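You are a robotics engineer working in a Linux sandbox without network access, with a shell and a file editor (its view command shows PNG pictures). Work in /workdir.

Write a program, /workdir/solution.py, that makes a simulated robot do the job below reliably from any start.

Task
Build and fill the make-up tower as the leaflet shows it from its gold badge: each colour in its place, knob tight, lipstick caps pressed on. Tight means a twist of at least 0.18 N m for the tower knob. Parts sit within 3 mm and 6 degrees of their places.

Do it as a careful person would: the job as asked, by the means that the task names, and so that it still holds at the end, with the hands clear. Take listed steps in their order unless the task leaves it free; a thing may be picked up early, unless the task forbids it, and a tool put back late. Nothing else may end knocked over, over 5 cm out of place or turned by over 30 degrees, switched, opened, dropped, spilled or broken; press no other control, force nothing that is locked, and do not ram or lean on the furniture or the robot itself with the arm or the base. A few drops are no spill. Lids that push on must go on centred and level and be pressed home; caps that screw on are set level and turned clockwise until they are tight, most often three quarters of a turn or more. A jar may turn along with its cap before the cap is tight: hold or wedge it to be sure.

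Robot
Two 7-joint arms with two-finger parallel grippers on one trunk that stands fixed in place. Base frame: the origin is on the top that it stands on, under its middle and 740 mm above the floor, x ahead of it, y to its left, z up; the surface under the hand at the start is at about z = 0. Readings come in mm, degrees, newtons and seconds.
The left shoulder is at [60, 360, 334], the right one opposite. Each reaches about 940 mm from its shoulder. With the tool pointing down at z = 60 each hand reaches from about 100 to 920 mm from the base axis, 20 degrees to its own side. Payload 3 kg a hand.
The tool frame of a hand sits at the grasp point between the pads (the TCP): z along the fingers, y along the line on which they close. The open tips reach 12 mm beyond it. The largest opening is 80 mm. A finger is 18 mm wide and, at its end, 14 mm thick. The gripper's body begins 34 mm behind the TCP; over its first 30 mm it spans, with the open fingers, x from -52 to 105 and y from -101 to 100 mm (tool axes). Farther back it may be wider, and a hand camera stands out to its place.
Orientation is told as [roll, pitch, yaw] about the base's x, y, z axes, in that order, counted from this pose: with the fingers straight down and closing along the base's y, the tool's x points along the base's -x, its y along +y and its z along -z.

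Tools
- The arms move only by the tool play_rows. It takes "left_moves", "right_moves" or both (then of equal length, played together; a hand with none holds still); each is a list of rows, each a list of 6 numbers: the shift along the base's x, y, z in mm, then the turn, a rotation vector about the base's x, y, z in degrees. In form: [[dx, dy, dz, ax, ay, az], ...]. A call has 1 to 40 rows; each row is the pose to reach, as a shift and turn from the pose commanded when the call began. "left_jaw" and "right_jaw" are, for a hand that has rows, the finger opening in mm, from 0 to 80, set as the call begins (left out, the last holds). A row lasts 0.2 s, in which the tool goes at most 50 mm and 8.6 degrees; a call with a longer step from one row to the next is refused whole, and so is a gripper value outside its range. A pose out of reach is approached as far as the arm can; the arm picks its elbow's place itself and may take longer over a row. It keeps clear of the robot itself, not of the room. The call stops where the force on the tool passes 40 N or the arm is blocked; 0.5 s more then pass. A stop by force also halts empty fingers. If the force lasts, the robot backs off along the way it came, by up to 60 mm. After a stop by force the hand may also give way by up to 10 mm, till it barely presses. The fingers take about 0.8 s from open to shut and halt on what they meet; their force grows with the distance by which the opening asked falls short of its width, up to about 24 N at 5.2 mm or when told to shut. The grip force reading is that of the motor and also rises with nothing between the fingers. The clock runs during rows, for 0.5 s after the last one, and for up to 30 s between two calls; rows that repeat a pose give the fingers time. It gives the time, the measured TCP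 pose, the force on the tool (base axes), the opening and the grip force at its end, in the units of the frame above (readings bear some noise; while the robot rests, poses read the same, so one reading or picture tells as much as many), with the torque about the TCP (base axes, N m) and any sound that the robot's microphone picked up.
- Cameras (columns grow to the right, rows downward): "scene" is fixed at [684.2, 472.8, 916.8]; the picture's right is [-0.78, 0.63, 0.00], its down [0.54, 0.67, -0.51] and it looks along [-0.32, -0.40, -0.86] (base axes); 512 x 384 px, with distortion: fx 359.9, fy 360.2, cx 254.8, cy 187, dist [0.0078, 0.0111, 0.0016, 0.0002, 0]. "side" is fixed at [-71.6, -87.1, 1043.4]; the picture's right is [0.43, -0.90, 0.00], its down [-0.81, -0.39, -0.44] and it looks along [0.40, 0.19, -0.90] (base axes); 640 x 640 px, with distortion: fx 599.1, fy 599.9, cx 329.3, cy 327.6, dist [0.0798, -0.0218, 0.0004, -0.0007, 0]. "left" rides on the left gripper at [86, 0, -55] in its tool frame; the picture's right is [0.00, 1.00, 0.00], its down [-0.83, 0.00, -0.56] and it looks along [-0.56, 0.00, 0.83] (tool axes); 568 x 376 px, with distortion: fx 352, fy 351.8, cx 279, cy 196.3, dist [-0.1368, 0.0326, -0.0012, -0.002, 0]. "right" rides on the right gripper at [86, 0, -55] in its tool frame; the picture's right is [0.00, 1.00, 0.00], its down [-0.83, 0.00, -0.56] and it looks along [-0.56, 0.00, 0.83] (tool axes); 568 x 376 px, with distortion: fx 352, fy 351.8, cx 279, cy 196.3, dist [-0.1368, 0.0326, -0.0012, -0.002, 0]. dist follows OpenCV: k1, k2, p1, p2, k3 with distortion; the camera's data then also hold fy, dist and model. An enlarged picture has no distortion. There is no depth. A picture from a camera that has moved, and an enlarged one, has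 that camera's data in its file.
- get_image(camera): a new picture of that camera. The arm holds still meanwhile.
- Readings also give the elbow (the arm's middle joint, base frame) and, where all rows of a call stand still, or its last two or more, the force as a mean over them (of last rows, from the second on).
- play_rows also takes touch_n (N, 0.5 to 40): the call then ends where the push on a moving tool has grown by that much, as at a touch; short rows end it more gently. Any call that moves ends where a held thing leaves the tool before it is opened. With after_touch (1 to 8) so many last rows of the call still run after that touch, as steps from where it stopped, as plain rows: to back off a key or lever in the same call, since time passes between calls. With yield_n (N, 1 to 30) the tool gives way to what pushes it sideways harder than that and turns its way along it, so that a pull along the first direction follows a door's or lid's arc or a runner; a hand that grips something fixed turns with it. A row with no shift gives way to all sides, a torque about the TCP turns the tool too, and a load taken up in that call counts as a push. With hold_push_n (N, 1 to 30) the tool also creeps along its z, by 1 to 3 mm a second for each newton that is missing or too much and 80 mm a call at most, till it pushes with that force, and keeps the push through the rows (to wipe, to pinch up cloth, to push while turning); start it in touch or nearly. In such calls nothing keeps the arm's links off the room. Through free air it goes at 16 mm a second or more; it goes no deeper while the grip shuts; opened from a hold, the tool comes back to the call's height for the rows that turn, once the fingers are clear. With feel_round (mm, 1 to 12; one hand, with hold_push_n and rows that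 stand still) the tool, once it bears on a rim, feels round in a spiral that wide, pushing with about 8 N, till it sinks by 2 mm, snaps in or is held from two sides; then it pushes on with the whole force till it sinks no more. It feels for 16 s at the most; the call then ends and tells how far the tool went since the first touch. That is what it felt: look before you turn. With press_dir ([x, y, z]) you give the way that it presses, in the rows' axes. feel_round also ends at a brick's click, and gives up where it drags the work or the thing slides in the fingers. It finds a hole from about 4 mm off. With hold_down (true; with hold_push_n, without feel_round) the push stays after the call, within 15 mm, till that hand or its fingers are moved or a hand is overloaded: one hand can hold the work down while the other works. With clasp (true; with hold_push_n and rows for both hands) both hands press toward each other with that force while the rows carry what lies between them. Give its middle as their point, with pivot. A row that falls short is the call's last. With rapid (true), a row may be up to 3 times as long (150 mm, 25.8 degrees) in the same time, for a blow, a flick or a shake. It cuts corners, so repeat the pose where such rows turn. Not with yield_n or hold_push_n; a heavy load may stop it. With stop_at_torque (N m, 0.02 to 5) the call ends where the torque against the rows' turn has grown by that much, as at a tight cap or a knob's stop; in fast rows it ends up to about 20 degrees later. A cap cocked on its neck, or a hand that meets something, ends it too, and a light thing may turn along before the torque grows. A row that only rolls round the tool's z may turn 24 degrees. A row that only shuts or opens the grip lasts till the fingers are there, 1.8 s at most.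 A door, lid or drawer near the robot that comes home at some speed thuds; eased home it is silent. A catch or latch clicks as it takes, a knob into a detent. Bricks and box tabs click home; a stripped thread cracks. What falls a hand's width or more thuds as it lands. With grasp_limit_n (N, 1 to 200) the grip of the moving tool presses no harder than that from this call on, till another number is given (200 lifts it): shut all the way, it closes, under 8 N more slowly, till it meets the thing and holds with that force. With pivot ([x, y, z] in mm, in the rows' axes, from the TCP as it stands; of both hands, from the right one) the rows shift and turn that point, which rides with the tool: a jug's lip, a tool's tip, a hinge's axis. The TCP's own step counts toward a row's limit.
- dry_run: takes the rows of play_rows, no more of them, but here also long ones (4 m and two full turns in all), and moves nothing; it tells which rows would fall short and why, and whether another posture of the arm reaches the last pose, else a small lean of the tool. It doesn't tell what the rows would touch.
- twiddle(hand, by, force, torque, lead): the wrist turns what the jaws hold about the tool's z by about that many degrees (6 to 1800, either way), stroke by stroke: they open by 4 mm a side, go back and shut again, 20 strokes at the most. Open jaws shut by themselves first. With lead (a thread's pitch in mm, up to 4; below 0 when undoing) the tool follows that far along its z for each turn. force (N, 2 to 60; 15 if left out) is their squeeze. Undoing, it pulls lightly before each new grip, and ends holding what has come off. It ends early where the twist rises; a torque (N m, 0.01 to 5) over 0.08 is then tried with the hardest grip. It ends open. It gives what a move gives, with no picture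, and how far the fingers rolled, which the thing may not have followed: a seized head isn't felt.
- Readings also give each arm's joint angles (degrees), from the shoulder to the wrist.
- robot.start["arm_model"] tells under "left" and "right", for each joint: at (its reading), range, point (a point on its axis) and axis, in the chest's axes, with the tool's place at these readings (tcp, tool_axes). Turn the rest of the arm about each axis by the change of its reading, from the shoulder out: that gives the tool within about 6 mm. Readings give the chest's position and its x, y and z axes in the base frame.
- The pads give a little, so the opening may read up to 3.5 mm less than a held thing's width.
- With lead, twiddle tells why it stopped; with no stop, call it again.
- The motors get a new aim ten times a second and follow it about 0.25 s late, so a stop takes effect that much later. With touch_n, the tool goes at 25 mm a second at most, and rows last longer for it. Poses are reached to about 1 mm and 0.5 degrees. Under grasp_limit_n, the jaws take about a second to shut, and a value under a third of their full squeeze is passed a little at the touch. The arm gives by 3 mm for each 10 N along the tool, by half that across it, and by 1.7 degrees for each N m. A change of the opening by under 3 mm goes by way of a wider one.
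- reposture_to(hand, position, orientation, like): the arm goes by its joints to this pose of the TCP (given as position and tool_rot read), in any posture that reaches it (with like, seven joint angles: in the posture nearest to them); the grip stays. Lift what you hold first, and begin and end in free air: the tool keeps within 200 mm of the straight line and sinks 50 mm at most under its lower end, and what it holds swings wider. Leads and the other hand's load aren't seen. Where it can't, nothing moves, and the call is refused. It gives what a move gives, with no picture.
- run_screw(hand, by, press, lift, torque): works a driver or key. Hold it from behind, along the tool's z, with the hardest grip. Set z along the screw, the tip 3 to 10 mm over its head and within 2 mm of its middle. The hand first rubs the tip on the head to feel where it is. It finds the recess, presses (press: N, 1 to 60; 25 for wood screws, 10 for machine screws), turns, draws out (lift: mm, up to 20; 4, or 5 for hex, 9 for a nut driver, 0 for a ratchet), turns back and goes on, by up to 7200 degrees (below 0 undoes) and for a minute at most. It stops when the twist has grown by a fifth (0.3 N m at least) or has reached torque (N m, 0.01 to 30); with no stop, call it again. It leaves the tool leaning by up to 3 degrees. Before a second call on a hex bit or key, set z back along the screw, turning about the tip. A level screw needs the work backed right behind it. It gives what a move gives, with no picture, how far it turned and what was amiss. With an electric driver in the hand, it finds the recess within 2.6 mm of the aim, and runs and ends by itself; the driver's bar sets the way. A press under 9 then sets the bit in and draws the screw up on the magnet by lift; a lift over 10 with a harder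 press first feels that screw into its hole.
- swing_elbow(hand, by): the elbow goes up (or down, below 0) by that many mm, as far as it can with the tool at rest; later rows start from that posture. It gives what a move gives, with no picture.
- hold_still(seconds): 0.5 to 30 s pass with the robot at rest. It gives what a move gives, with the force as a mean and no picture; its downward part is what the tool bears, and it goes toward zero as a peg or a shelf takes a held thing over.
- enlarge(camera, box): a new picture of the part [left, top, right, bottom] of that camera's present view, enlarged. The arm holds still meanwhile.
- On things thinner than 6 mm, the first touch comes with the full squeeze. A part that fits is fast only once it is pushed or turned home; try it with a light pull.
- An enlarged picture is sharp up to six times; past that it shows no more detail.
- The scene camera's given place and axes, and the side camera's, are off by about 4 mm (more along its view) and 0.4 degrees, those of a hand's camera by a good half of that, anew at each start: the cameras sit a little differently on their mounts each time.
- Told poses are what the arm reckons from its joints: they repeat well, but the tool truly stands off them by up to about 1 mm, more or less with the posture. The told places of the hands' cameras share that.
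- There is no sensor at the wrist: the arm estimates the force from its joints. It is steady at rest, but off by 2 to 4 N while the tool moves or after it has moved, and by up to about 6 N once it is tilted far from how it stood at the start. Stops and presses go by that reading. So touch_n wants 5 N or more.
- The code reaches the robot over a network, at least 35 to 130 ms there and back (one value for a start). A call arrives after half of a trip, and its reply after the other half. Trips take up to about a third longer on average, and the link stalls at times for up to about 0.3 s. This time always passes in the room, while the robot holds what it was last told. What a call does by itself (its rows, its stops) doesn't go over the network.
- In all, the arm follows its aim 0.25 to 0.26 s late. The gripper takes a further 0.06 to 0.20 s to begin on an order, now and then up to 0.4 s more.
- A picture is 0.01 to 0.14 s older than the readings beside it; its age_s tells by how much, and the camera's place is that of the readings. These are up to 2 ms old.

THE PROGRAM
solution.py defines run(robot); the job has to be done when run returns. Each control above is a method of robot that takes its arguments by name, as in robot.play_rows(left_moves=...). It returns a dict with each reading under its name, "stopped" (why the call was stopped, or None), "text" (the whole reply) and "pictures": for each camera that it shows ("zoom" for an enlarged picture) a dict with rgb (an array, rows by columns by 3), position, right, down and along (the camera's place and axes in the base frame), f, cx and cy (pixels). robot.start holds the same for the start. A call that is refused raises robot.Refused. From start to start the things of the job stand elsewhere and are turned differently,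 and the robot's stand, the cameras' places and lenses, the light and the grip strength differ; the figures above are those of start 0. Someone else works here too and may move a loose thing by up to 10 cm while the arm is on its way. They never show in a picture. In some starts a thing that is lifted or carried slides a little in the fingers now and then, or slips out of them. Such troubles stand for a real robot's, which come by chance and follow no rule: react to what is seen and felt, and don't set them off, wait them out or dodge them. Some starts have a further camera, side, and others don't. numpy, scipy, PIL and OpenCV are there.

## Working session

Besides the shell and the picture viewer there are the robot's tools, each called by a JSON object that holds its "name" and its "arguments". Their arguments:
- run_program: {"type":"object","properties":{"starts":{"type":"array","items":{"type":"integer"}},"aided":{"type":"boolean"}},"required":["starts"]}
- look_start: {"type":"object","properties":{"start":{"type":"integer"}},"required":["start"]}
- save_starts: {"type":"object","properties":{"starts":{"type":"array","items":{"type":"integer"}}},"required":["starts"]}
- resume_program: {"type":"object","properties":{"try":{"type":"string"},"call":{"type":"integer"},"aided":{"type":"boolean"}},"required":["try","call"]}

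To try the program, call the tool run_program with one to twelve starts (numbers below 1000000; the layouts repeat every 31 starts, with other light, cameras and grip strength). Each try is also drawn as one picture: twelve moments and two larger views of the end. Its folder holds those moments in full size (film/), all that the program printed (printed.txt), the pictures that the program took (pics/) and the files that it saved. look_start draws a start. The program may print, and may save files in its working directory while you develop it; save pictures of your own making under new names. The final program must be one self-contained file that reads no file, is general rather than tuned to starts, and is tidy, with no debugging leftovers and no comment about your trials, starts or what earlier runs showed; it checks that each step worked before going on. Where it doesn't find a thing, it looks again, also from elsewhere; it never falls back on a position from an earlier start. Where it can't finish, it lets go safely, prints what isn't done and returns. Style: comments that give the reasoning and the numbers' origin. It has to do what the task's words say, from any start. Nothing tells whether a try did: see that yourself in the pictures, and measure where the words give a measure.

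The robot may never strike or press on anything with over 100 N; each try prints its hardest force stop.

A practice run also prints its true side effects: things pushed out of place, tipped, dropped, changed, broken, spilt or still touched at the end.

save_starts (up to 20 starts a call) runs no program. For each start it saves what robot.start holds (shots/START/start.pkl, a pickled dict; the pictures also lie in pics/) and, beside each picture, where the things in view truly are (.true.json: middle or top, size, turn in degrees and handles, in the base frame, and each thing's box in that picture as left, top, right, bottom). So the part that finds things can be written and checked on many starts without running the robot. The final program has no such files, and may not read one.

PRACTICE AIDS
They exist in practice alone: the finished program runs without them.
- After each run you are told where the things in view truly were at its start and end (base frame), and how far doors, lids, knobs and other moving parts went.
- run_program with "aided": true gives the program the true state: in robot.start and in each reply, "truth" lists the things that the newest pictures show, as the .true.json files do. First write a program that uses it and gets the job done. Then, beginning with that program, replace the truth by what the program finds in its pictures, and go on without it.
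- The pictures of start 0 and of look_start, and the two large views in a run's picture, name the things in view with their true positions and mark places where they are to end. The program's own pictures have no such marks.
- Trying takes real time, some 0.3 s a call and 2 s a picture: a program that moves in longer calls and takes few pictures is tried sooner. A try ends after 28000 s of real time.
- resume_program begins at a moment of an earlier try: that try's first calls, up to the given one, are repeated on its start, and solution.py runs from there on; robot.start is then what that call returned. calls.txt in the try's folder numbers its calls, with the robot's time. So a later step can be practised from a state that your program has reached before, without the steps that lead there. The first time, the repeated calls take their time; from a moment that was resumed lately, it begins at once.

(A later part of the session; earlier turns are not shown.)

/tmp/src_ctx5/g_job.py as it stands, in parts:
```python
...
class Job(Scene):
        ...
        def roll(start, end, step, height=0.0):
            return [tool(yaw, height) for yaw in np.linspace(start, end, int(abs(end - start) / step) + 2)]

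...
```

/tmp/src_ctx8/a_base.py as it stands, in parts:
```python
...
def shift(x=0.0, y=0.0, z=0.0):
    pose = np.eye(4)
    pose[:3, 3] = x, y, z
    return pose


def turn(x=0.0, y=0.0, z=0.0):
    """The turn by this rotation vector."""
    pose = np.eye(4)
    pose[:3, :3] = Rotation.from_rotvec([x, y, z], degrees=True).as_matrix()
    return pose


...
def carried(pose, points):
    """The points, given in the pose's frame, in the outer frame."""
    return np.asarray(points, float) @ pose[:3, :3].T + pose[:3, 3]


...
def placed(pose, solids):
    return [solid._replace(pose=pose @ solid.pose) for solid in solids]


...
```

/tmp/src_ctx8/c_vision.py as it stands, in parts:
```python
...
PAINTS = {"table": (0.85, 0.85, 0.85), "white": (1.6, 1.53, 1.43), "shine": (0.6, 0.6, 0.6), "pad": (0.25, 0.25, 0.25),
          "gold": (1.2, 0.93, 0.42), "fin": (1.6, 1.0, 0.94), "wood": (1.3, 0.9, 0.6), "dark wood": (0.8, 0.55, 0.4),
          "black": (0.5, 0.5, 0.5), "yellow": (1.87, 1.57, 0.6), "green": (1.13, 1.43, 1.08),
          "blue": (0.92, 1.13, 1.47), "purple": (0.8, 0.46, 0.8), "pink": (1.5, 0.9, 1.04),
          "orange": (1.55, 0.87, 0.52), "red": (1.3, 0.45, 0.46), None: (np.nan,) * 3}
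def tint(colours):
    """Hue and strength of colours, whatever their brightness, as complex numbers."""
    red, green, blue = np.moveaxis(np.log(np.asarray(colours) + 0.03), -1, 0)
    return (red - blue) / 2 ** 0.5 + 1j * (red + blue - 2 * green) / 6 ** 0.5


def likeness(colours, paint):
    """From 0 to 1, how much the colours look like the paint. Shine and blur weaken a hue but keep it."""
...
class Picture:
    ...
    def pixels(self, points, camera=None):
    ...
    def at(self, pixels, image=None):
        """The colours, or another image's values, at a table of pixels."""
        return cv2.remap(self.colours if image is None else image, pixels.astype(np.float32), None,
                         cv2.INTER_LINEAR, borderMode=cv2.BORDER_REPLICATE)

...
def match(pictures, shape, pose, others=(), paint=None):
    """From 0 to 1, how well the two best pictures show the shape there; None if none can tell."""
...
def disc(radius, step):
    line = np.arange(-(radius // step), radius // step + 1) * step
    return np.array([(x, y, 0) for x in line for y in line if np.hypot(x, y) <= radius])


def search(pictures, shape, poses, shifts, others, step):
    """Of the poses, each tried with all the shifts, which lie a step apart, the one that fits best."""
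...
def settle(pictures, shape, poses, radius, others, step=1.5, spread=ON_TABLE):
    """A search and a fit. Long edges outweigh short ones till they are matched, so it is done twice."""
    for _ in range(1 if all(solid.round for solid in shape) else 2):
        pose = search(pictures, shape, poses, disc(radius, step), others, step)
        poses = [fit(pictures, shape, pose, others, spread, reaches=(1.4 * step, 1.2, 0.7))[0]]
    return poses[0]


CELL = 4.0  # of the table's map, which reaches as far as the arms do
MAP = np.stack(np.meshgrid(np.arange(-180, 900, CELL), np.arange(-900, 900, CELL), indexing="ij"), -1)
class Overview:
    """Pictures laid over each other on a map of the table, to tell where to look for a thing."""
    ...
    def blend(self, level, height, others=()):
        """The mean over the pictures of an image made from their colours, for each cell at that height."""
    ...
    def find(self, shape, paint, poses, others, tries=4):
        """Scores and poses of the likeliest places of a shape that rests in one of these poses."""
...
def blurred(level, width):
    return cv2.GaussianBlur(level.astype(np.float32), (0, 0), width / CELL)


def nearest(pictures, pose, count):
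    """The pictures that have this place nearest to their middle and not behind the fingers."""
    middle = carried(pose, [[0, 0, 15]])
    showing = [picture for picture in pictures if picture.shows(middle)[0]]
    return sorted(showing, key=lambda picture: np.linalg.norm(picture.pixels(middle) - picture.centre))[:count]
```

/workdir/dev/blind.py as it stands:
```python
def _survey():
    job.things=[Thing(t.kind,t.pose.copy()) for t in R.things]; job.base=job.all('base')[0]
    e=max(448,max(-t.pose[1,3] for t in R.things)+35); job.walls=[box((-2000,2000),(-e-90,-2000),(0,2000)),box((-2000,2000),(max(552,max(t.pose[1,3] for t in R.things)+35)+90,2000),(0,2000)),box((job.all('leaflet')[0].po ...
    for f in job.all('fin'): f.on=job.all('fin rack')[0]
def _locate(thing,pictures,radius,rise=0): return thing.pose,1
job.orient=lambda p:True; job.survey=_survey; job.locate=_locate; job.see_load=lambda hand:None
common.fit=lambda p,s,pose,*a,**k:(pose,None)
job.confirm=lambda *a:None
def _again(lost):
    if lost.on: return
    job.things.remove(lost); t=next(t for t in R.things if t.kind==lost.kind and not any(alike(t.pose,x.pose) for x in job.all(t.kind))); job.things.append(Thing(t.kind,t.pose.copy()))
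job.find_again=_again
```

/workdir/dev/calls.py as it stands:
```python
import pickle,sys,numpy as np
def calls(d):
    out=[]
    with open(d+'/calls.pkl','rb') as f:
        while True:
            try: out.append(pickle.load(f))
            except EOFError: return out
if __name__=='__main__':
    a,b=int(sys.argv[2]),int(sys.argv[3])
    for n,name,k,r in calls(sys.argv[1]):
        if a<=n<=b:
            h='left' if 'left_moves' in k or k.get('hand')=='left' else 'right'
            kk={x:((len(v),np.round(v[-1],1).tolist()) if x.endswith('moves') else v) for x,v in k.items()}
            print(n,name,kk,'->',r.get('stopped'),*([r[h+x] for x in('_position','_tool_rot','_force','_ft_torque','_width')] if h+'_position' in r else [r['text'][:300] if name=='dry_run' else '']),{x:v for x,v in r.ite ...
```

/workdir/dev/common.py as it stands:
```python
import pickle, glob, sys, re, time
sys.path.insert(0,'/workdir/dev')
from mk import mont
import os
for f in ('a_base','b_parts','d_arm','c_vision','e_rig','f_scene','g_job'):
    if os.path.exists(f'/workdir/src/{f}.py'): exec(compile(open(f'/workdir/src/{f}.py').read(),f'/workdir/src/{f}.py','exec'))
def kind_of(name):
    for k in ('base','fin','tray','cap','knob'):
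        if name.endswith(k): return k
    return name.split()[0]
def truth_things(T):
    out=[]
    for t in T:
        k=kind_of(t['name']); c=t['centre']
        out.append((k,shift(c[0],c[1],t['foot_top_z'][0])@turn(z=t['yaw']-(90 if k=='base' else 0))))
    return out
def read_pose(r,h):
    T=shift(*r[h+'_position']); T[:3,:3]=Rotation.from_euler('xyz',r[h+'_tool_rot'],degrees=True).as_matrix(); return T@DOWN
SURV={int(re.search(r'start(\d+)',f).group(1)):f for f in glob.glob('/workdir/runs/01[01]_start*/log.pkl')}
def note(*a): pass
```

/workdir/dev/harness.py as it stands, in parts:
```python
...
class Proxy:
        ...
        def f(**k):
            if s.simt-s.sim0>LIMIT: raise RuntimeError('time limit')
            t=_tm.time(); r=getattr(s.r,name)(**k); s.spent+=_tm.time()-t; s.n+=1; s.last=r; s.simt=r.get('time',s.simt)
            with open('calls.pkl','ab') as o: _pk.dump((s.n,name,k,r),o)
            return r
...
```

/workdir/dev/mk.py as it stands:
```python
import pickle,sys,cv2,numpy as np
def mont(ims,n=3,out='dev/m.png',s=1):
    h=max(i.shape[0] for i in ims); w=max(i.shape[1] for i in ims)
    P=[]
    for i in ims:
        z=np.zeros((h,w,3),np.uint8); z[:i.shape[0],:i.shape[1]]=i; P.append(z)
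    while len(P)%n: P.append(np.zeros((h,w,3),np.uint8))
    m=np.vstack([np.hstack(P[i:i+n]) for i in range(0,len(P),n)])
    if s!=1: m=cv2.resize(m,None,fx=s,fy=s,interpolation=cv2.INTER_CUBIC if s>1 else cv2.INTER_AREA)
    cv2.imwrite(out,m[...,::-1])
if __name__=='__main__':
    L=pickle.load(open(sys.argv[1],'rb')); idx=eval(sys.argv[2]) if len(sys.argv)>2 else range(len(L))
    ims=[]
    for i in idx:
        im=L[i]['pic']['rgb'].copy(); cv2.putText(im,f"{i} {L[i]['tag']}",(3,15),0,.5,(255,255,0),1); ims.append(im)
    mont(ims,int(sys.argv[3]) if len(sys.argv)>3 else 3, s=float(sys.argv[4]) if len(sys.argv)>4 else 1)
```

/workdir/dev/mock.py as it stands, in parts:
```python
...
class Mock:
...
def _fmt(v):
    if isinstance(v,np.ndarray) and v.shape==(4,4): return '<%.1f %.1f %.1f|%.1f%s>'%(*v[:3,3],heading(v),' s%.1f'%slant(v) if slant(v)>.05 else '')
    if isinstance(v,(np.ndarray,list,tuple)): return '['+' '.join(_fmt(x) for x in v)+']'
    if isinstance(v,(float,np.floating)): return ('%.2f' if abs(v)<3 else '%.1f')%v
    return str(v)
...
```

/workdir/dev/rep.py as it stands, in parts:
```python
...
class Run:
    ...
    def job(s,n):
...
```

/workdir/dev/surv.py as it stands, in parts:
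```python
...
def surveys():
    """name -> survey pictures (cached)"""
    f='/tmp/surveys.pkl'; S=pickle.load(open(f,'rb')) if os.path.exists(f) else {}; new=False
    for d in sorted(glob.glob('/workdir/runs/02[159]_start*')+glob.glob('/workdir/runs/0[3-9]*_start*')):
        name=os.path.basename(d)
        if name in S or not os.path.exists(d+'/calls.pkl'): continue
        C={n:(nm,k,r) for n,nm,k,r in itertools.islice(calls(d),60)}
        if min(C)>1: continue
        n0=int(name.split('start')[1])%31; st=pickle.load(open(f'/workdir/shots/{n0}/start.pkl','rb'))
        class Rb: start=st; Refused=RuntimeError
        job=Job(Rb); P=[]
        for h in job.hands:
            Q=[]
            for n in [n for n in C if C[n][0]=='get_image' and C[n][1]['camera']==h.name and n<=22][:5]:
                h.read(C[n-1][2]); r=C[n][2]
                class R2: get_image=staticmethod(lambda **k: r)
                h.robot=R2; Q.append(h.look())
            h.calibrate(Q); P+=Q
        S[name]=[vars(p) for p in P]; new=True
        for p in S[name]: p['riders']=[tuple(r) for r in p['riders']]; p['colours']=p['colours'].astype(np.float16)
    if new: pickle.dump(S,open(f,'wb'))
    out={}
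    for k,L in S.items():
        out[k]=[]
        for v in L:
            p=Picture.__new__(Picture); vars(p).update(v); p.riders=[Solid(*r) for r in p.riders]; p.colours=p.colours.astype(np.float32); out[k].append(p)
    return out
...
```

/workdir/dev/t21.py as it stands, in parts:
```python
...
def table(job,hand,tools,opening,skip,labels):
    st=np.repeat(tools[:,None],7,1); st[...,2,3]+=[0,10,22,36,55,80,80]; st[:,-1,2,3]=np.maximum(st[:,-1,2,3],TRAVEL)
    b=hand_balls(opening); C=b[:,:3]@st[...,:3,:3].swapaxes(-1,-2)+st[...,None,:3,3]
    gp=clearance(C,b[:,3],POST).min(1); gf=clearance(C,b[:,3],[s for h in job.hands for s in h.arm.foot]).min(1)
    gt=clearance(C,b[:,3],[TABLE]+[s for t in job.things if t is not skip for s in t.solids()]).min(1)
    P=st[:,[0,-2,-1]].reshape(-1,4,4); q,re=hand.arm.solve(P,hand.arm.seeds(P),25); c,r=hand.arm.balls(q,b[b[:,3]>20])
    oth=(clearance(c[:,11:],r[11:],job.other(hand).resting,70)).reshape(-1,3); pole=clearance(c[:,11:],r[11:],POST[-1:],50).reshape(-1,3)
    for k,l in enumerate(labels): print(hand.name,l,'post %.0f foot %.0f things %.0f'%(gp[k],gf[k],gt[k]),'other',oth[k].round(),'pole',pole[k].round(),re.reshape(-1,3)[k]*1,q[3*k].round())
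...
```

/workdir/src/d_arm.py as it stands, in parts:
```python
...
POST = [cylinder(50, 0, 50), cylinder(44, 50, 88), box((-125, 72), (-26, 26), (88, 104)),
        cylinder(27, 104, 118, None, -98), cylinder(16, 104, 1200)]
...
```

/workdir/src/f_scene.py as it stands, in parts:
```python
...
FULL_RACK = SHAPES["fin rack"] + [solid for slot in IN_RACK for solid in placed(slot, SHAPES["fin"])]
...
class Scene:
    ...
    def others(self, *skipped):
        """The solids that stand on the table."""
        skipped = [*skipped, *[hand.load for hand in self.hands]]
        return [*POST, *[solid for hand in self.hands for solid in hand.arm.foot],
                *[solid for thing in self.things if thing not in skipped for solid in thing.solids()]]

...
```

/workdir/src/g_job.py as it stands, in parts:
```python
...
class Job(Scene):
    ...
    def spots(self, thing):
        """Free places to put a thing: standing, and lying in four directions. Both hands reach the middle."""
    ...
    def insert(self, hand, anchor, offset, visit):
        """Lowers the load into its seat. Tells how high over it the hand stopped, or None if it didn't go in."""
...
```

View /workdir/dev/m.png

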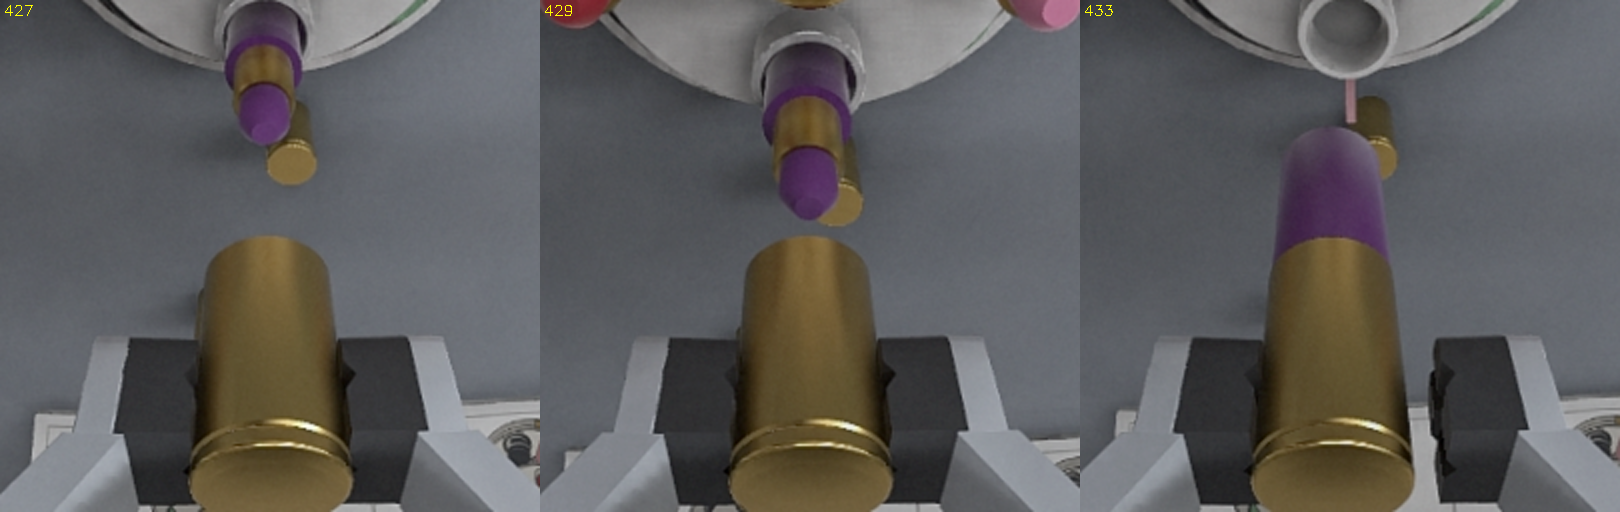

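```bash
cd /workdir; awk '$1>=275 && $1<=640' runs/030_start33/notes.txt | grep -v -E "locate|tower|torques" | cut -c1-130 | awk 'NR<8 || NR>22' | head -75
```

```text
275 DONE 9
275 plan directly knob left <338.3 -200.4 0.0|0.6> 0.00 0.83 1.62 40 [0.00 0.00 1.00]
283 grasp None 25.2 [-0.07 0.48 0.10 0.20 0.20 -0.13] [1.40 -1.40 0.00]
290 down True [-0.17 0.38 6.5 -0.07 0.08 0.04] [2.00 -1.20 -0.90] None
297 down True [-0.17 0.41 1.02 0.13 0.19 0.04] [-0.20 -2.10 0.90] None
300 sits knob [-0.04 0.47 0.49 -0.00 -0.00 0.01] 0.65
300 stroke left 60 -210
339 turned 42.0 None 3.3 1.77 12.9 0.03 None
339 twist 0.00 True
348 turned 6.0 None 3.3 3.3 22.4 0.02 None
349 turned 12.0 None 3.3 2.58 18.5 0.03 None
350 turned 18.0 None 3.3 2.40 18.9 0.13 None
351 turned 24.0 None 3.3 2.22 20.2 0.02 None
352 turned 30.0 None 3.3 2.03 22.7 0.04 None
353 turned 36.0 None 3.3 1.85 14.3 0.04 None
354 turned 42.0 None 3.3 1.77 12.8 0.10 None
354 twist 0.06 True
363 turned 6.0 None 3.1 3.1 17.9 0.02 None
364 turned 12.0 None 3.1 2.98 20.1 0.07 None
365 turned 18.0 None 3.1 2.40 20.7 0.08 None
366 turned 24.0 None 3.1 2.22 17.9 0.12 None
367 turned 30.0 None 3.1 2.03 19.0 0.08 None
368 turned 36.0 None 3.1 1.85 9.7 0.07 None
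369 turned 42.0 None 3.1 1.77 11.5 0.16 None
369 twist 0.08 True
378 turned 6.0 None 3.7 3.5 23.8 0.03 None
379 turned 12.0 None 3.7 2.58 14.2 -0.05 None
380 turned 18.0 None 3.7 2.50 18.5 0.06 None
381 turned 24.0 None 3.7 2.22 19.7 0.10 None
382 turned 30.0 None 3.7 1.83 11.6 -0.01 None
383 turned 36.0 None 3.7 1.75 12.4 0.09 None
384 turned 42.0 None 3.7 1.77 11.5 0.02 None
384 twist 0.08 True
393 turned 6.0 None 3.2 3.1 21.8 0.01 None
394 turned 12.0 None 3.2 2.78 22.8 0.07 None
395 turned 18.0 None 3.2 2.50 18.7 0.06 None
396 turned 24.0 None 3.2 2.42 19.2 0.03 None
397 turned 30.0 None 3.2 2.23 22.1 0.07 None
398 turned 36.0 None 3.2 2.05 20.3 0.17 None
399 turned 42.0 None 3.2 1.77 12.4 0.07 None
399 twist 0.11 True
408 turned 6.0 None 3.4 3.3 24.1 0.02 None
409 turned 12.0 None 3.4 2.68 23.0 0.07 None
410 turned 18.0 None 3.4 2.60 17.2 0.06 None
411 turned 24.0 None 3.4 2.42 17.7 0.11 None
412 turned 30.0 None 3.4 1.93 21.5 0.11 None
413 turned 36.0 None 3.4 1.65 21.8 0.20 None
414 turned 42.0 None 3.4 1.67 12.7 0.13 None
414 twist 0.04 True
423 turned 6.0 None 3.7 3.7 18.8 0.11 None
424 turned 12.0 None 3.7 3.6 21.1 -0.01 None
425 turned 18.0 None 3.7 3.4 21.8 0.14 None
426 turned 24.0 None 3.7 2.92 22.4 0.14 None
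427 turned 30.0 None 3.7 2.63 15.8 0.04 None
428 turned 36.0 None 3.7 2.55 17.3 0.20 None
429 turned 42.0 None 3.7 2.47 17.0 0.12 None
429 twist 0.10 True
438 turned 6.0 None 3.2 3.2 21.6 0.02 None
439 turned 12.0 None 3.2 2.68 21.8 -0.06 None
440 turned 18.0 None 3.2 2.50 18.1 0.02 None
441 turned 24.0 None 3.2 2.42 19.3 0.02 None
442 turned 30.0 None 3.2 2.13 19.7 0.09 None
443 turned 36.0 None 3.2 2.05 18.1 0.19 None
444 turned 42.0 None 3.2 1.87 17.9 0.04 None
444 twist -0.09 True
453 turned 6.0 None 3.4 3.4 17.7 0.09 None
454 turned 12.0 None 3.4 3.3 19.8 0.17 None
455 turned 18.0 None 3.4 3.2 21.2 0.12 None
456 turned 24.0 None 3.4 3.1 22.8 0.18 None
457 turned 30.0 None 3.4 2.63 24.0 0.11 None
458 turned 36.0 None 3.4 2.55 16.6 0.11 None
459 turned 42.0 None 3.4 2.47 18.4 -0.01 None
459 twist 0.07 True
468 turned 6.0 None 3.0 2.97 20.7 0.08 None
469 turned 12.0 None 3.0 2.88 21.6 0.02 None
```

```bash
cd /workdir; awk '$1<=375' runs/030_start55/notes.txt | grep -v -E "locate|tower|torques" | cut -c1-170 | head -48; grep -E "width" runs/030_start55/notes.txt; python3 - <<'E'
import sys; sys.path.insert(0,'/workdir/dev')
from calls import calls
for n,name,k,r in calls('/workdir/runs/030_start55'):
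    if r.get('stopped') and 'changed by' not in r['stopped'] and 'torque' not in r['stopped']: print(n,name,r['stopped'][:150],r['left_position'],r['right_position'])
E
```

```text
32 width -1 548.0 0.66 788.0 0.20
32 width 1 752.0 1.13 808.0 0.70
32 base <572.0 224.0 0.0|-2.0> [[0.51 <294.0 95.7 0.0|0.6>] [0.02 <-79.0 -687.1 0.0|0.0>] [0.01 <-15.8 209.4 0.0|-0.0>]]
32 tray [[0.54 <491.2 290.3 0.0|0.7>] [0.05 <-48.1 236.4 0.0|45.0>] [0.04 <-62.9 -659.5 0.0|69.6>]]
32 fin rack [[0.02 <272.7 -73.0 0.0|88.9>] [0.01 <-89.0 139.9 0.0|-0.4>] [0.01 <105.7 -166.7 0.0|23.0>]]
32 wooden rack [[0.96 <259.7 -141.6 0.0|89.8>] [0.18 <248.5 282.8 0.0|161.3>] [0.18 <-79.0 -4.5 0.0|90.0>]]
32 yellow [[0.93 <416.4 425.2 0.0|-0.3>] [0.14 <320.2 -262.4 0.0|0.1>] [0.09 <493.0 -202.5 0.0|0.0>]]
32 green [[0.82 <225.6 388.3 0.0|0.7>]]
32 blue [[0.91 <514.8 148.5 0.0|0.2>]]
32 red [[0.60 <325.9 -86.9 0.0|0.4>] [0.29 <401.4 -66.0 0.0|0.3>] [0.06 <242.9 305.7 0.0|0.1>]]
32 orange [[0.56 <137.0 -175.4 0.0|0.3>] [0.08 <574.9 757.2 0.0|-0.0>] [0.06 <187.9 279.4 0.0|0.0>]]
32 pink [[0.59 <401.4 -65.8 0.0|0.2>] [0.05 <449.0 -137.2 0.0|0.4>] [0.04 <242.3 306.4 0.0|0.1>]]
32 purple [[0.33 <449.1 -137.2 0.0|0.4>] [0.33 <449.1 -137.1 0.0|0.4>]]
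32 knob [[0.76 <329.0 -261.0 0.0|0.6>] [0.44 <559.2 -100.4 0.0|0.5>] [0.29 <486.1 -204.3 0.0|0.2>]]
32 cap [[0.88 <395.6 -156.5 0.0|0.9>] [0.87 <482.6 -204.3 0.0|0.7>] [0.86 <556.2 -100.1 0.0|0.5>] [0.85 <269.7 -299.9 0.0|0.9>] [0.08 <-18.1 757.1 0.0|-0.0>] [0.01 <-157.
32 black [[0.76 <513.3 400.7 0.0|0.2>] [0.23 <-16.5 -544.3 0.0|0.0>] [0.20 <550.3 -556.1 0.0|0.1>]]
32 fin [[0.08 <-68.9 250.7 0.0|90.0>] [0.06 <-68.5 -47.5 0.0|89.2>] [0.03 <-70.6 70.6 0.0|90.0>] [0.01 <517.1 -552.9 0.0|-0.8>]]
38 badge <292.8 97.6 0.0|-34.1> [0.00 0.52 0.00 0.00] 0.67
71 fin rack [[0.01 <-88.4 208.2 0.0|-1.0>] [0.01 <-89.5 84.0 0.0|-1.0>] [0.00 <504.5 -571.5 0.0|89.7>]]
71 fin [[0.14 <-67.0 670.9 1.5|-90.8 s90.0>] [0.08 <-68.7 235.6 0.0|89.5>] [0.06 <-120.4 257.6 1.5|87.4 s90.0>] [0.05 <-68.8 -83.1 0.0|88.9>] [0.04 <-70.6 78.7 0.0|89.4>]
97 fin rack [[0.01 <-78.9 49.1 0.0|91.1>] [0.01 <-79.1 -80.0 0.0|89.6>] [0.00 <703.4 17.4 0.0|87.7>]]
97 fin [[0.11 <259.5 307.5 1.5|-18.0 s90.0>] [0.06 <-69.8 236.5 0.0|90.0>] [0.05 <880.6 103.8 1.5|-177.2 s90.0>] [0.02 <-122.9 -31.2 1.5|89.9 s90.0>] [0.01 <-100.4 -5.6 1
97 TROUBLE Trouble("the fin wasn't found")
129 fin rack [[0.02 <-88.7 135.6 0.0|-0.3>] [0.01 <-88.7 144.8 0.0|-0.4>] [0.00 <518.3 -571.7 0.0|89.9>]]
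129 fin [[0.14 <-66.6 672.2 1.5|-89.9 s90.0>] [0.07 <-65.4 261.1 1.5|-91.8 s90.0>] [0.06 <-121.0 -26.7 1.5|90.3 s90.0>] [0.06 <-68.6 -47.7 0.0|89.4>] [0.03 <-20.3 750.0 0
155 fin rack [[0.01 <-79.6 48.5 0.0|89.9>] [0.01 <-79.6 -80.4 0.0|89.5>] [0.00 <703.5 17.4 0.0|87.3>]]
155 fin [[0.11 <260.2 308.1 1.5|-17.8 s90.0>] [0.05 <-69.6 252.5 0.0|89.9>] [0.05 <880.6 102.9 1.5|-178.0 s90.0>] [0.03 <-67.8 -72.6 1.5|-89.5 s90.0>] [0.02 <-70.8 -246.5
155 TROUBLE Trouble("the fin wasn't found")
187 fin rack [[0.01 <-88.6 140.6 0.0|-0.1>] [0.01 <-88.7 131.4 0.0|-0.5>] [0.00 <547.9 -571.8 0.0|89.5>]]
187 fin [[0.13 <-66.8 670.7 1.5|-89.6 s90.0>] [0.08 <-68.4 249.4 0.0|89.9>] [0.06 <-68.3 -48.6 0.0|89.2>] [0.01 <549.6 -553.7 0.0|0.2>] [0.00 <97.9 -551.1 1.5|-0.2 s90.0>
213 fin rack [[0.01 <-79.2 47.5 0.0|91.3>] [0.00 <-87.8 -16.8 0.0|33.4>] [0.00 <703.4 17.5 0.0|88.0>]]
213 fin [[0.48 <268.3 274.9 0.0|70.7>] [0.12 <242.7 255.9 1.5|161.5 s90.0>] [0.07 <-66.6 233.8 1.5|-90.2 s90.0>] [0.02 <-101.6 2.5 1.5|-0.2 s90.0>] [0.01 <-99.1 -5.9 1.5|
213 plan directly fin right <268.3 274.9 0.0|70.7> 0.00 2.53 0.94 17 [0.00 0.00 1.00]
221 grasp None 2.70 [0.07 -0.23 0.20 0.19 0.25 0.02] [1.00 -2.10 4.6]
228 down False [-0.12 -0.03 -2.78 0.06 -0.03 -0.25] [1.30 0.40 2.00] None
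231 sits fin [0.06 0.09 0.18 0.00 0.00 -0.26] 0.86
231 TROUBLE Lost("the fin isn't where it was")
241 again base [0.05 -0.14 0.00 0.00 0.00 0.06] 0.56
247 badge <293.1 97.2 0.0|55.9> [0.59 0.30 0.00 0.00] 0.66
247 still there fin 0.57
247 DONE 1
280 fin rack [[0.47 <220.7 289.5 0.0|71.2>] [0.01 <-88.3 162.9 0.0|-0.5>] [0.00 <545.8 -571.5 0.0|89.9>]]
280 fin [[0.10 <-66.0 228.4 1.5|-90.5 s90.0>]]
280 plan directly fin right <269.0 273.0 4.0|71.2> 0.00 5.0 1.12 11 [0.00 0.00 1.00]
284 TROUBLE Lost("the fin isn't where it was")
295 again fin rack [-0.10 0.52 0.00 0.00 0.00 -0.05] 0.65
295 still there fin 0.00
362 TROUBLE Trouble("the fin wasn't found")
32 width -1 548.0 0.66 788.0 0.20
32 width 1 752.0 1.13 808.0 0.70
513 play_rows stopped in row 5 (right hand): the held thing left the tool; the commanded pose is now the measured one [360.0, 410.1, 559.9] [440.3, -276.4, 72.5]
620 play_rows stopped in row 18 (right hand): the arm was blocked (forearm on something outside); the commanded pose is now the measured one [360.3, 409.3, 560.0] [399.1, -375.8, 540.1]
```

```bash
cd /workdir; awk '$1>=300 && $1<=339' runs/030_start33/notes.txt | grep -v -E "locate|tower|torques" | cut -c1-130; echo ...; awk '$1>=470' runs/030_start33/notes.txt | grep -E "twist|stroke|TROUB|DONE|turned (90|180|270)" | cut -c1-70 | tr '\n' ';'; echo; grep -E "twist|stroke|turned [0-9]{2,3}\.. [^N]|turned (90|180|270)" runs/030_start42/notes.txt | cut -c1-90 | tr '\n' ';'; grep -iE "knob|screw|turn" runs/030_start33/*.txt | grep -v notes | head -5 | cut -c1-300; ls runs/030_start33
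```

```text
300 sits knob [-0.04 0.47 0.49 -0.00 -0.00 0.01] 0.65
300 stroke left 60 -210
309 turned 90.0 None 3.2 0.80 15.3 0.18 None
318 turned 6.0 None 2.45 2.37 20.5 0.10 None
319 turned 12.0 None 2.45 2.08 20.9 0.01 None
320 turned 18.0 None 2.45 1.90 17.7 0.06 None
321 turned 24.0 None 2.45 1.62 19.0 0.08 None
322 turned 30.0 None 2.45 1.53 20.4 0.12 None
323 turned 36.0 None 2.45 1.35 11.9 0.11 None
324 turned 42.0 None 2.45 1.37 13.7 0.09 None
324 twist 0.04 True
333 turned 6.0 None 3.3 3.2 21.4 0.14 None
334 turned 12.0 None 3.3 2.68 24.1 0.13 None
335 turned 18.0 None 3.3 2.40 17.5 0.14 None
336 turned 24.0 None 3.3 2.22 19.1 0.15 None
337 turned 30.0 None 3.3 1.93 20.4 0.20 None
338 turned 36.0 None 3.3 1.75 11.8 0.14 None
339 turned 42.0 None 3.3 1.77 12.9 0.03 None
339 twist 0.00 True
...
474 twist 0.04 False;479 turned 90.0 None 3.3 1.70 10.7 0.17 None;494 twist -0.01 False;499 turned 90.0 None 3.1 1.50 9.0 0.05 None;514 twist 0.00 False;519 turned 90.0 None 3.5 3.2 25.2 0.12 None;520 turned 180.0 None 3.5 3.1 18.2 0.15 None;521 turned 270.0 None 3.5 3.00 12.8 0.00 None;527 turned 90.0 None 3.6 3.4 12.8 0.12 None;528 turned 180.0 None 3.6 3.1 12.3 0.03 None;529 turned 270.0 None 3.6 3.00 15.2 0.13 None;534 TROUBLE Trouble("the knob doesn't get tight");534 stroke left 60 -210;545 turned 90.0 None 3.1 1.90 20.5 0.15 None;560 twist 0.11 True;575 twist -0.03 True;590 twist 0.04 True;605 twist 0.00 True;620 twist 0.01 True;635 twist 0.02 True;650 twist 0.07 True;665 twist 0.03 True;680 twist -0.04 True;695 twist -0.07 True;710 twist 0.04 True;725 twist 0.05 False;730 turned 90.0 None 3.4 1.70 6.6 0.04 None;745 twist 0.02 False;750 turned 90.0 None 3.2 1.90 8.9 0.16 None;765 twist 0.16 True;780 twist 0.22 True;783 DONE 10;802 DONE 11;822 DONE 12;840 DONE 13;859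 DONE 14;880 DONE 15;902 DONE 16;925 DONE 17;
251 stroke left 45 -225;261 turned 90.0 None 2.80 2.75 10.4 -0.05 None;262 turned 180.0 None 2.80 2.80 11.4 -0.04 None;263 turned 270.0 None 2.80 2.75 8.1 -0.02 None;269 turned 90.0 None 3.3 3.3 12.1 0.09 None;270 turned 180.0 None 3.3 3.1 10.7 -0.08 None;271 turned 270.0 None 3.3 2.85 9.0 -0.12 None;277 turned 90.0 None 3.5 3.5 10.1 0.02 None;278 turned 180.0 None 3.5 3.0 11.3 0.00 None;279 turned 270.0 None 3.5 2.95 10.0 -0.10 None;285 turned 90.0 None 3.7 3.7 11.3 0.04 None;286 turned 180.0 None 3.7 3.4 10.8 0.05 None;287 turned 270.0 None 3.7 3.3 10.1 0.04 None;293 turned 90.0 None 3.4 3.6 10.4 -0.02 None;294 turned 180.0 None 3.4 3.4 10.2 0.02 None;295 turned 270.0 None 3.4 3.1 9.0 -0.01 None;301 turned 90.0 None 3.8 3.8 16.3 0.00 None;302 turned 180.0 None 3.8 3.6 12.0 -0.01 None;303 turned 270.0 None 3.8 3.5 11.8 0.00 None;309 turned 90.0 None 3.6 3.8 10.4 0.02 None;310 turned 180.0 None 3.6 3.4 13.6 0.03 None;311 turned 270.0 None 3.6 3.5 10.0 -0.01 None;317 turned 90.0 None 4.0 3.9 16.5 -0.05 None;318 turned 180.0 None 4.0 3.8 16.6 -0.07 None;319 turned 270.0 None 4.0 3.7 8.1 0.01 None;325 turned 90.0 the torque grew by the amount  3.7 0.00 -0.40 -0.18 None;340 twist 0.26 True;calls.pkl
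calls.txt
film
film.png
notes.txt
pics
printed.txt
solution.py
state_0032_orient_.pkl
state_0039_install_fin.pkl
state_0057_install_fin.pkl
state_0075_install_fin.pkl
state_0096_install_fin.pkl
state_0116_install_black.pkl
state_0135_install_yellow.pkl
state_0171_install_green.pkl
state_0181_lost10.pkl
state_0212_install_blue.pkl
state_0221_lost10.pkl
state_0253_install_tray.pkl
state_0275_install_knob.pkl
state_0300_tighten_knob.pkl
state_0783_install_purple.pkl
state_0802_install_pink.pkl
state_0822_install_orange.pkl
state_0840_install_red.pkl
state_0859_install_cap.pkl
state_0880_install_cap.pkl
state_0902_install_cap.pkl
state_0925_install_cap.pkl
```

```bash
cd /workdir; python3 - <<'E'
import sys; sys.path.insert(0,'/workdir/dev')
from calls import calls
for n,name,k,r in calls('/workdir/runs/030_start33'):
    if (306<=n<=311 or 331<=n<=339 or 517<=n<=521 or 772<=n<=780) and 'left_position' in r:
        print(n,r['left_position'],r['left_tool_rot'],r['left_width'],r['left_finger_force'],r['left_force'],r['left_ft_torque'][2],[round(x) for x in r['left_joint angles']],[(t['centre'][:2],t['yaw']) for t in r.get('truth',[]) if 'base' in t['name']])
E
grep -h "finger_force" -m1 runs/030_start33/calls.txt | cut -c1-100; python3 - <<'E'
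import sys,glob; sys.path.insert(0,'/workdir/dev')
from calls import calls
for d in sorted(glob.glob('/workdir/runs/030_*')):
    F=[r[h+'_finger_force'] for n,name,k,r in calls(d) for h in('left','right') if k.get(h+'_jaw')==0 and 24<r[h+'_width']<27]
    tw=[l.split()[2] for l in open(d+'/notes.txt') if ' twist ' in l]
    print(d[-2:],F[-3:],tw[-3:],len(tw))
E
```

```text
306 [272.6, 38.3, 110.9] [-0.1, 0.1, 60.0] 37.4 0.1 [2.3, -2.5, 0.4] 0.04 [-35, -13, 99, 157, 32, 24, 94] [([272.0, 39.0], 135.0)]
307 [272.2, 38.5, 110.7] [-0.1, 0.2, 60.0] 25.5 20.9 [-0.7, -0.9, 0.2] 0.03 [-35, -13, 98, 157, 32, 24, 94] [([272.0, 38.0], 135.0)]
308 [272.4, 38.3, 109.8] [0.0, 0.2, 60.0] 25.5 20.8 [-10.0, 5.2, 21.0] 0.04 [-36, -12, 99, 157, 32, 24, 94] [([272.0, 38.0], 135.0)]
309 [272.5, 39.7, 107.1] [0.1, 0.0, -30.0] 25.2 21.8 [-8.9, 8.6, 15.3] 0.18 [-52, -4, 111, 159, 10, 20, 19] [([273.0, 38.0], 135.0)]
310 [273.4, 38.9, 110.0] [0.1, 0.0, -30.0] 38.1 0.0 [-0.1, -0.5, -0.3] -0.02 [-51, -3, 109, 159, 7, 20, 21] [([273.0, 38.0], 135.0)]
311 [272.8, 38.2, 110.4] [0.0, -0.2, 60.1] 38.1 0.1 [1.1, -0.6, 0.5] 0.06 [-36, -11, 99, 158, 28, 23, 97] [([273.0, 38.0], 135.0)]
331 [272.6, 38.4, 110.0] [-0.1, -0.1, 60.0] 25.5 20.9 [1.2, -1.7, -0.1] 0.1 [-36, -12, 99, 157, 31, 24, 94] [([273.0, 39.0], 135.0)]
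332 [272.8, 38.3, 109.9] [0.1, -0.2, 60.0] 25.5 20.9 [-8.5, 4.4, 18.9] 0.09 [-36, -12, 99, 157, 31, 24, 94] [([273.0, 39.0], 135.0)]
333 [272.7, 38.4, 109.7] [0.1, -0.1, 54.0] 25.5 20.6 [-9.9, 5.5, 21.4] 0.14 [-37, -11, 100, 158, 29, 23, 90] [([273.0, 39.0], 135.0)]
334 [272.7, 38.3, 109.2] [0.2, -0.1, 48.1] 25.5 21.0 [-10.6, 5.8, 24.1] 0.13 [-38, -10, 100, 158, 27, 23, 86] [([273.0, 39.0], 135.0)]
335 [272.7, 38.3, 108.9] [0.1, -0.1, 42.2] 25.5 20.6 [-8.6, 3.3, 17.5] 0.14 [-39, -10, 101, 158, 25, 22, 81] [([273.0, 39.0], 135.0)]
336 [272.6, 38.4, 108.7] [0.1, -0.1, 36.1] 25.5 20.2 [-9.5, 3.9, 19.1] 0.15 [-40, -9, 102, 158, 23, 22, 76] [([274.0, 38.0], 135.0)]
337 [272.6, 38.5, 108.4] [0.1, 0.2, 29.9] 25.5 21.1 [-9.1, 4.3, 20.4] 0.2 [-42, -8, 103, 158, 21, 22, 71] [([274.0, 38.0], 135.0)]
338 [272.6, 38.6, 108.2] [0.1, 0.2, 24.2] 25.5 20.8 [-3.3, 3.4, 11.8] 0.14 [-43, -7, 104, 158, 20, 21, 67] [([274.0, 38.0], 135.0)]
339 [272.5, 38.7, 108.2] [0.1, 0.1, 18.3] 25.5 20.9 [-3.4, 4.2, 12.9] 0.03 [-44, -6, 104, 158, 18, 21, 62] [([274.0, 38.0], 135.0)]
517 [272.6, 38.3, 110.4] [-0.1, 0.0, 60.1] 25.2 21.3 [3.3, -2.6, -0.3] 0.12 [-36, -12, 99, 158, 30, 24, 95] [([272.0, 37.0], 134.0)]
518 [272.7, 38.1, 110.1] [0.1, 0.0, 60.1] 25.2 20.6 [-4.1, 3.9, 23.1] 0.08 [-36, -12, 100, 157, 30, 24, 95] [([272.0, 37.0], 134.0)]
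519 [272.8, 37.9, 109.5] [0.1, 0.1, -30.3] 25.2 20.8 [-7.0, 6.4, 25.2] 0.12 [-53, -3, 111, 159, 9, 21, 20] [([273.0, 37.0], 134.0)]
520 [272.8, 37.9, 109.2] [-0.1, 0.1, -120.2] 25.2 21.2 [-4.4, 3.0, 18.2] 0.15 [-61, -2, 119, 159, 6, 20, -68] [([273.0, 37.0], 134.0)]
521 [272.8, 38.1, 108.8] [0.0, -0.1, 150.1] 25.2 20.9 [-2.8, -1.6, 12.8] 0.0 [-72, -2, 130, 159, 4, 20, -156] [([273.0, 37.0], 134.0)]
772 [273.8, 36.7, 110.2] [0.0, 0.0, 60.0] 25.2 21.5 [2.3, -0.7, -0.2] 0.12 [-38, -11, 100, 157, 29, 23, 96] [([274.0, 36.0], 133.0)]
773 [273.8, 36.7, 110.0] [0.0, 0.0, 60.0] 25.2 20.4 [-2.0, 3.8, 17.8] 0.11 [-38, -11, 100, 157, 29, 23, 96] [([274.0, 36.0], 133.0)]
774 [273.8, 36.5, 108.8] [0.1, 0.1, 54.4] 25.2 20.9 [-0.9, 0.0, 10.8] 0.4 [-40, -10, 102, 157, 27, 23, 91] [([274.0, 36.0], 133.0)]
775 [273.5, 36.4, 108.2] [0.1, 0.1, 48.0] 25.2 20.9 [-3.8, -1.0, 13.2] 0.3 [-42, -10, 104, 158, 26, 22, 86] [([274.0, 36.0], 133.0)]
776 [273.5, 36.6, 107.9] [0.0, 0.2, 42.3] 25.2 21.4 [1.3, -2.4, 4.8] 0.33 [-43, -9, 104, 158, 24, 22, 82] [([274.0, 36.0], 133.0)]
777 [273.6, 36.7, 107.2] [0.3, 0.2, 36.3] 25.2 21.3 [-2.0, -0.1, 8.5] 0.36 [-44, -8, 106, 158, 23, 22, 77] [([274.0, 36.0], 133.0)]
778 [273.5, 36.8, 107.1] [0.2, 0.1, 30.3] 25.2 21.3 [-1.6, -0.5, 2.9] 0.44 [-45, -8, 106, 158, 21, 22, 72] [([274.0, 36.0], 133.0)]
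779 [273.6, 37.0, 107.0] [0.1, 0.0, 24.1] 24.8 21.3 [-0.3, -0.3, 1.4] 0.33 [-46, -7, 107, 158, 19, 21, 67] [([274.0, 36.0], 133.0)]
780 [273.7, 37.1, 107.0] [0.1, 0.0, 18.4] 25.2 21.0 [1.3, -0.9, 1.0] 0.35 [-47, -7, 108, 158, 18, 21, 62] [([274.0, 36.0], 133.0)]
33 [20.8, 21.3, 21.5] ['0.02', '0.16', '0.22'] 28
34 [26.3, 26.0, 25.8] ['0.31'] 1
37 [23.6, 23.9, 23.6] ['0.30'] 1
38 [] [] 0
40 [37.3, 36.7, 37.2] ['-0.05', '0.07', '0.35'] 5
42 [38.0, 37.9, 38.1] ['0.26'] 1
44 [40.0, 40.0, 39.9] ['0.02', '-0.04', '0.39'] 3
45 [40.0, 40.1, 39.5] ['0.01', '0.30'] 2
46 [22.3, 22.0, 21.8] ['0.23'] 1
48 [38.3, 37.7, 38.1] ['0.44'] 1
54 [23.2, 22.9, 22.8] ['0.20'] 1
55 [22.3, 22.1, 22.1] ['0.33'] 1
```

```bash
cd /workdir; sed -i 's/and n<=22\]\[:5\]/and n<=32][:5]/' dev/surv.py; cat > dev/t45.py <<'E'
import sys; sys.path.insert(0,'/workdir/dev')
from surv import *
S=surveys(); P=S['030_start55']; O=Overview(P)
im=np.dstack([np.nan_to_num(O.blend(lambda c:c[...,i],30)) for i in range(3)])[::-1,::-1]
lv=np.nan_to_num(O.blend(lambda c:likeness(c,'fin'),30,POST))[::-1,::-1]
a=np.clip(im*120,0,255).astype(np.uint8); b=np.dstack([(lv*255).astype(np.uint8),O.table[::-1,::-1]*60,(lv*255).astype(np.uint8)])
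ims=[cv2.resize(x,(568,376)) for x in (a,b)]+[np.clip(p.colours*120,0,255).astype(np.uint8) for p in nearest(P,shift(220,290),1)]
mont(ims,3)
for name,P in S.items():
    from mock import Mock
    R=Mock(int(name.split('start')[1])%31); fins=[t for t in R.things if t.kind=='fin']; out=[]
    for p in nearest(P,fins[1].pose,3):
        pts=np.vstack([carried(f.pose,[(x,0,z) for x in (-20,0,20) for z in (30,40,48)]) for f in fins]); c=p.at(p.pixels(pts)[None])[0]
        t=np.median(tint(c).real)+1j*np.median(tint(c).imag); out.append('%.2f@%.0f:%.2f'%(abs(t),np.degrees(np.angle(t)),likeness(c,'fin').mean()))
    print(name,*out)
t=tint(PAINTS['fin']); print(abs(t),np.degrees(np.angle(t)))
E
OMP_NUM_THREADS=1 python3 dev/t45.py
```

```text
021_start0 0.26@26:0.93 0.30@23:0.75 0.26@27:0.93
021_start1 0.24@27:0.93 0.30@22:0.75 0.24@29:0.87
021_start12 0.27@28:0.93 0.37@26:0.96 0.26@27:0.93
021_start4 0.27@26:0.95 0.30@28:0.93 0.39@28:0.95
021_start5 0.26@27:0.93 0.44@26:0.96 0.40@25:0.97
021_start8 0.33@24:0.96 0.40@24:0.98 0.29@24:0.86
025_start0 0.25@27:0.91 0.40@22:0.78 0.25@28:0.90
025_start1 0.24@28:0.92 0.29@22:0.73 0.24@29:0.88
025_start4 0.27@26:0.96 0.29@28:0.93 0.40@28:0.96
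025_start5 0.26@26:0.93 0.44@27:0.96 0.41@24:0.97
029_start37 0.23@25:0.87 0.25@27:0.91 0.15@24:0.48
029_start38 0.29@21:0.74 0.27@26:0.93 0.44@20:0.91
029_start41 0.25@29:0.93 0.42@22:0.85 0.23@28:0.76
029_start44 0.29@24:0.93 0.40@23:0.97
029_start50 0.28@25:0.74 0.36@23:0.91 0.46@26:0.98
029_start54 0.43@25:0.98 0.25@31:0.84 0.25@26:0.59
030_start33 0.25@27:0.92 0.30@24:0.89 0.30@28:0.91
030_start34 0.26@28:0.92 0.37@26:0.96 0.31@25:0.95
030_start37 0.23@26:0.88 0.26@27:0.90 0.16@25:0.48
030_start38 0.28@24:0.86 0.26@27:0.91 0.42@22:0.95
030_start40 0.27@28:0.93 0.41@21:0.95 0.30@26:0.95
030_start42 0.30@25:0.95 0.32@23:0.96 0.23@27:0.54
030_start44 0.28@25:0.93 0.42@22:0.96
030_start45 0.41@24:0.98 0.27@26:0.94 0.34@20:0.78
030_start46 0.25@28:0.88 0.43@24:0.97 0.25@27:0.84
030_start48 0.26@27:0.98 0.33@27:0.95 0.43@24:0.86
030_start54 0.44@25:0.97 0.25@29:0.88 0.23@26:0.59
030_start55 0.25@27:0.88 0.26@29:0.93 0.30@26:0.95
0.40154051243370753 23.933031519430205
```

View /workdir/dev/m.png

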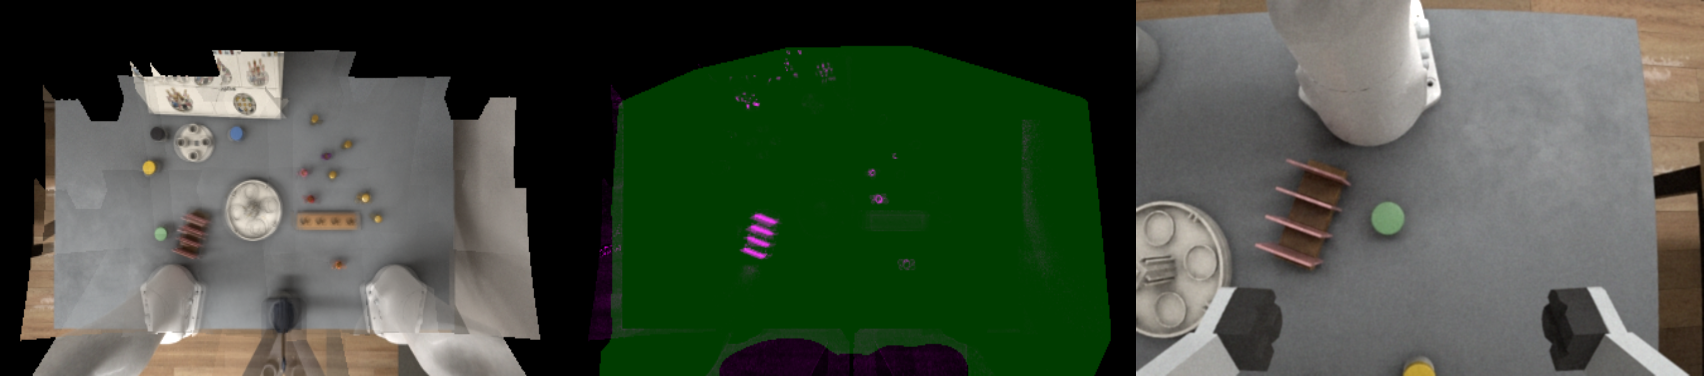

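```bash
cd /workdir; cat > dev/t46.py <<'E'
import sys; sys.path.insert(0,'/workdir/dev')
from surv import *
from mock import Mock,_fmt
import common
S=surveys(); P=S['030_start55']; O=Overview(P)
R=Mock(24); job=Job(R); job.things=[t for t in R.things if t.kind in('base','tray','leaflet')]
print([(t.kind,_fmt(t.pose)) for t in R.things if 'rack' in t.kind])
shape=FULL_RACK; poses=[turn(z=y) for y in range(0,180,4)]; others=job.others()
coloured = [solid for solid in placed(poses[0], shape) if solid.paint == 'fin']
middle = np.mean([solid.pose[:3, 3] for solid in coloured], 0)
radius = max((np.abs(solid.pose[:2, 3] - middle[:2]) + np.abs(solid.pose[:2, :3]) @ solid.half).max() for solid in coloured)
sp=O.spots('fin',30,radius,4,others); print(radius,sp)
for spot in sp[:1]:
    trials=[shift(*spot)@p for p in poses]; pics=nearest(P,trials[0],3)
    pose=search(pics,shape,trials[::2],disc(28+radius/4,2.2+radius/60),others,2.2+radius/60); print(_fmt(pose),match(pics,shape,pose,others,'fin'))
    pose=settle(pics, shape, trials[::2], 28 + radius / 4, others, 2.2 + radius / 60); print(_fmt(pose),match(pics,shape,pose,others,'fin'))
print(_fmt(O.find(shape,'fin',poses,others)))
E
OMP_NUM_THREADS=1 python3 dev/t46.py
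```

```text
[('fin rack', '<220.0 289.5 0.0|-109.0>'), ('wooden rack', '<469.6 -402.5 0.0|133.6>')]
52.5 [[ 304.  -92.]
 [ 608.  324.]
 [ 496. -560.]
 [ -60.  192.]]
<273.9 -72.5 0.0|88.0> 0.0214210450107295
<273.3 -73.2 0.0|88.2> 0.01960489489647665
[[0.02 <275.4 -72.4 0.0|88.6>] [0.01 <-89.0 140.0 0.0|-0.4>] [0.01 <591.2 297.8 0.0|178.4>] [0.00 <542.0 -571.4 0.0|89.6>]]
```

```bash
cd /workdir; cat >> dev/t46.py <<'E'
levels=np.nan_to_num(O.blend(lambda c:likeness(c,'fin'),30,others))*O.table
line = np.arange(-int(radius / CELL) - 2, int(radius / CELL) + 3) * CELL / (1.2 * radius)
dome = np.clip(1 - line ** 2 - line[:, None] ** 2, 0, 1)
inner=cv2.filter2D(levels,-1,dome/dome.sum()); outer=blurred(levels,5); c=np.unravel_index(inner.argmax(),inner.shape); print(MAP[c],inner[c])
print([np.roll(outer, np.round(turn(z=45 * k)[:2, 0] * (1.3 * radius + 12) / CELL).astype(int), (0, 1))[c].round(3) for k in range(8)])
E
OMP_NUM_THREADS=1 python3 dev/t46.py | tail -2
```

```text
[236. 284.] 0.4204011551407125
[np.float32(0.44), np.float32(0.0), np.float32(0.0), np.float32(0.002), np.float32(0.0), np.float32(0.0), np.float32(0.013), np.float32(0.518)]
```

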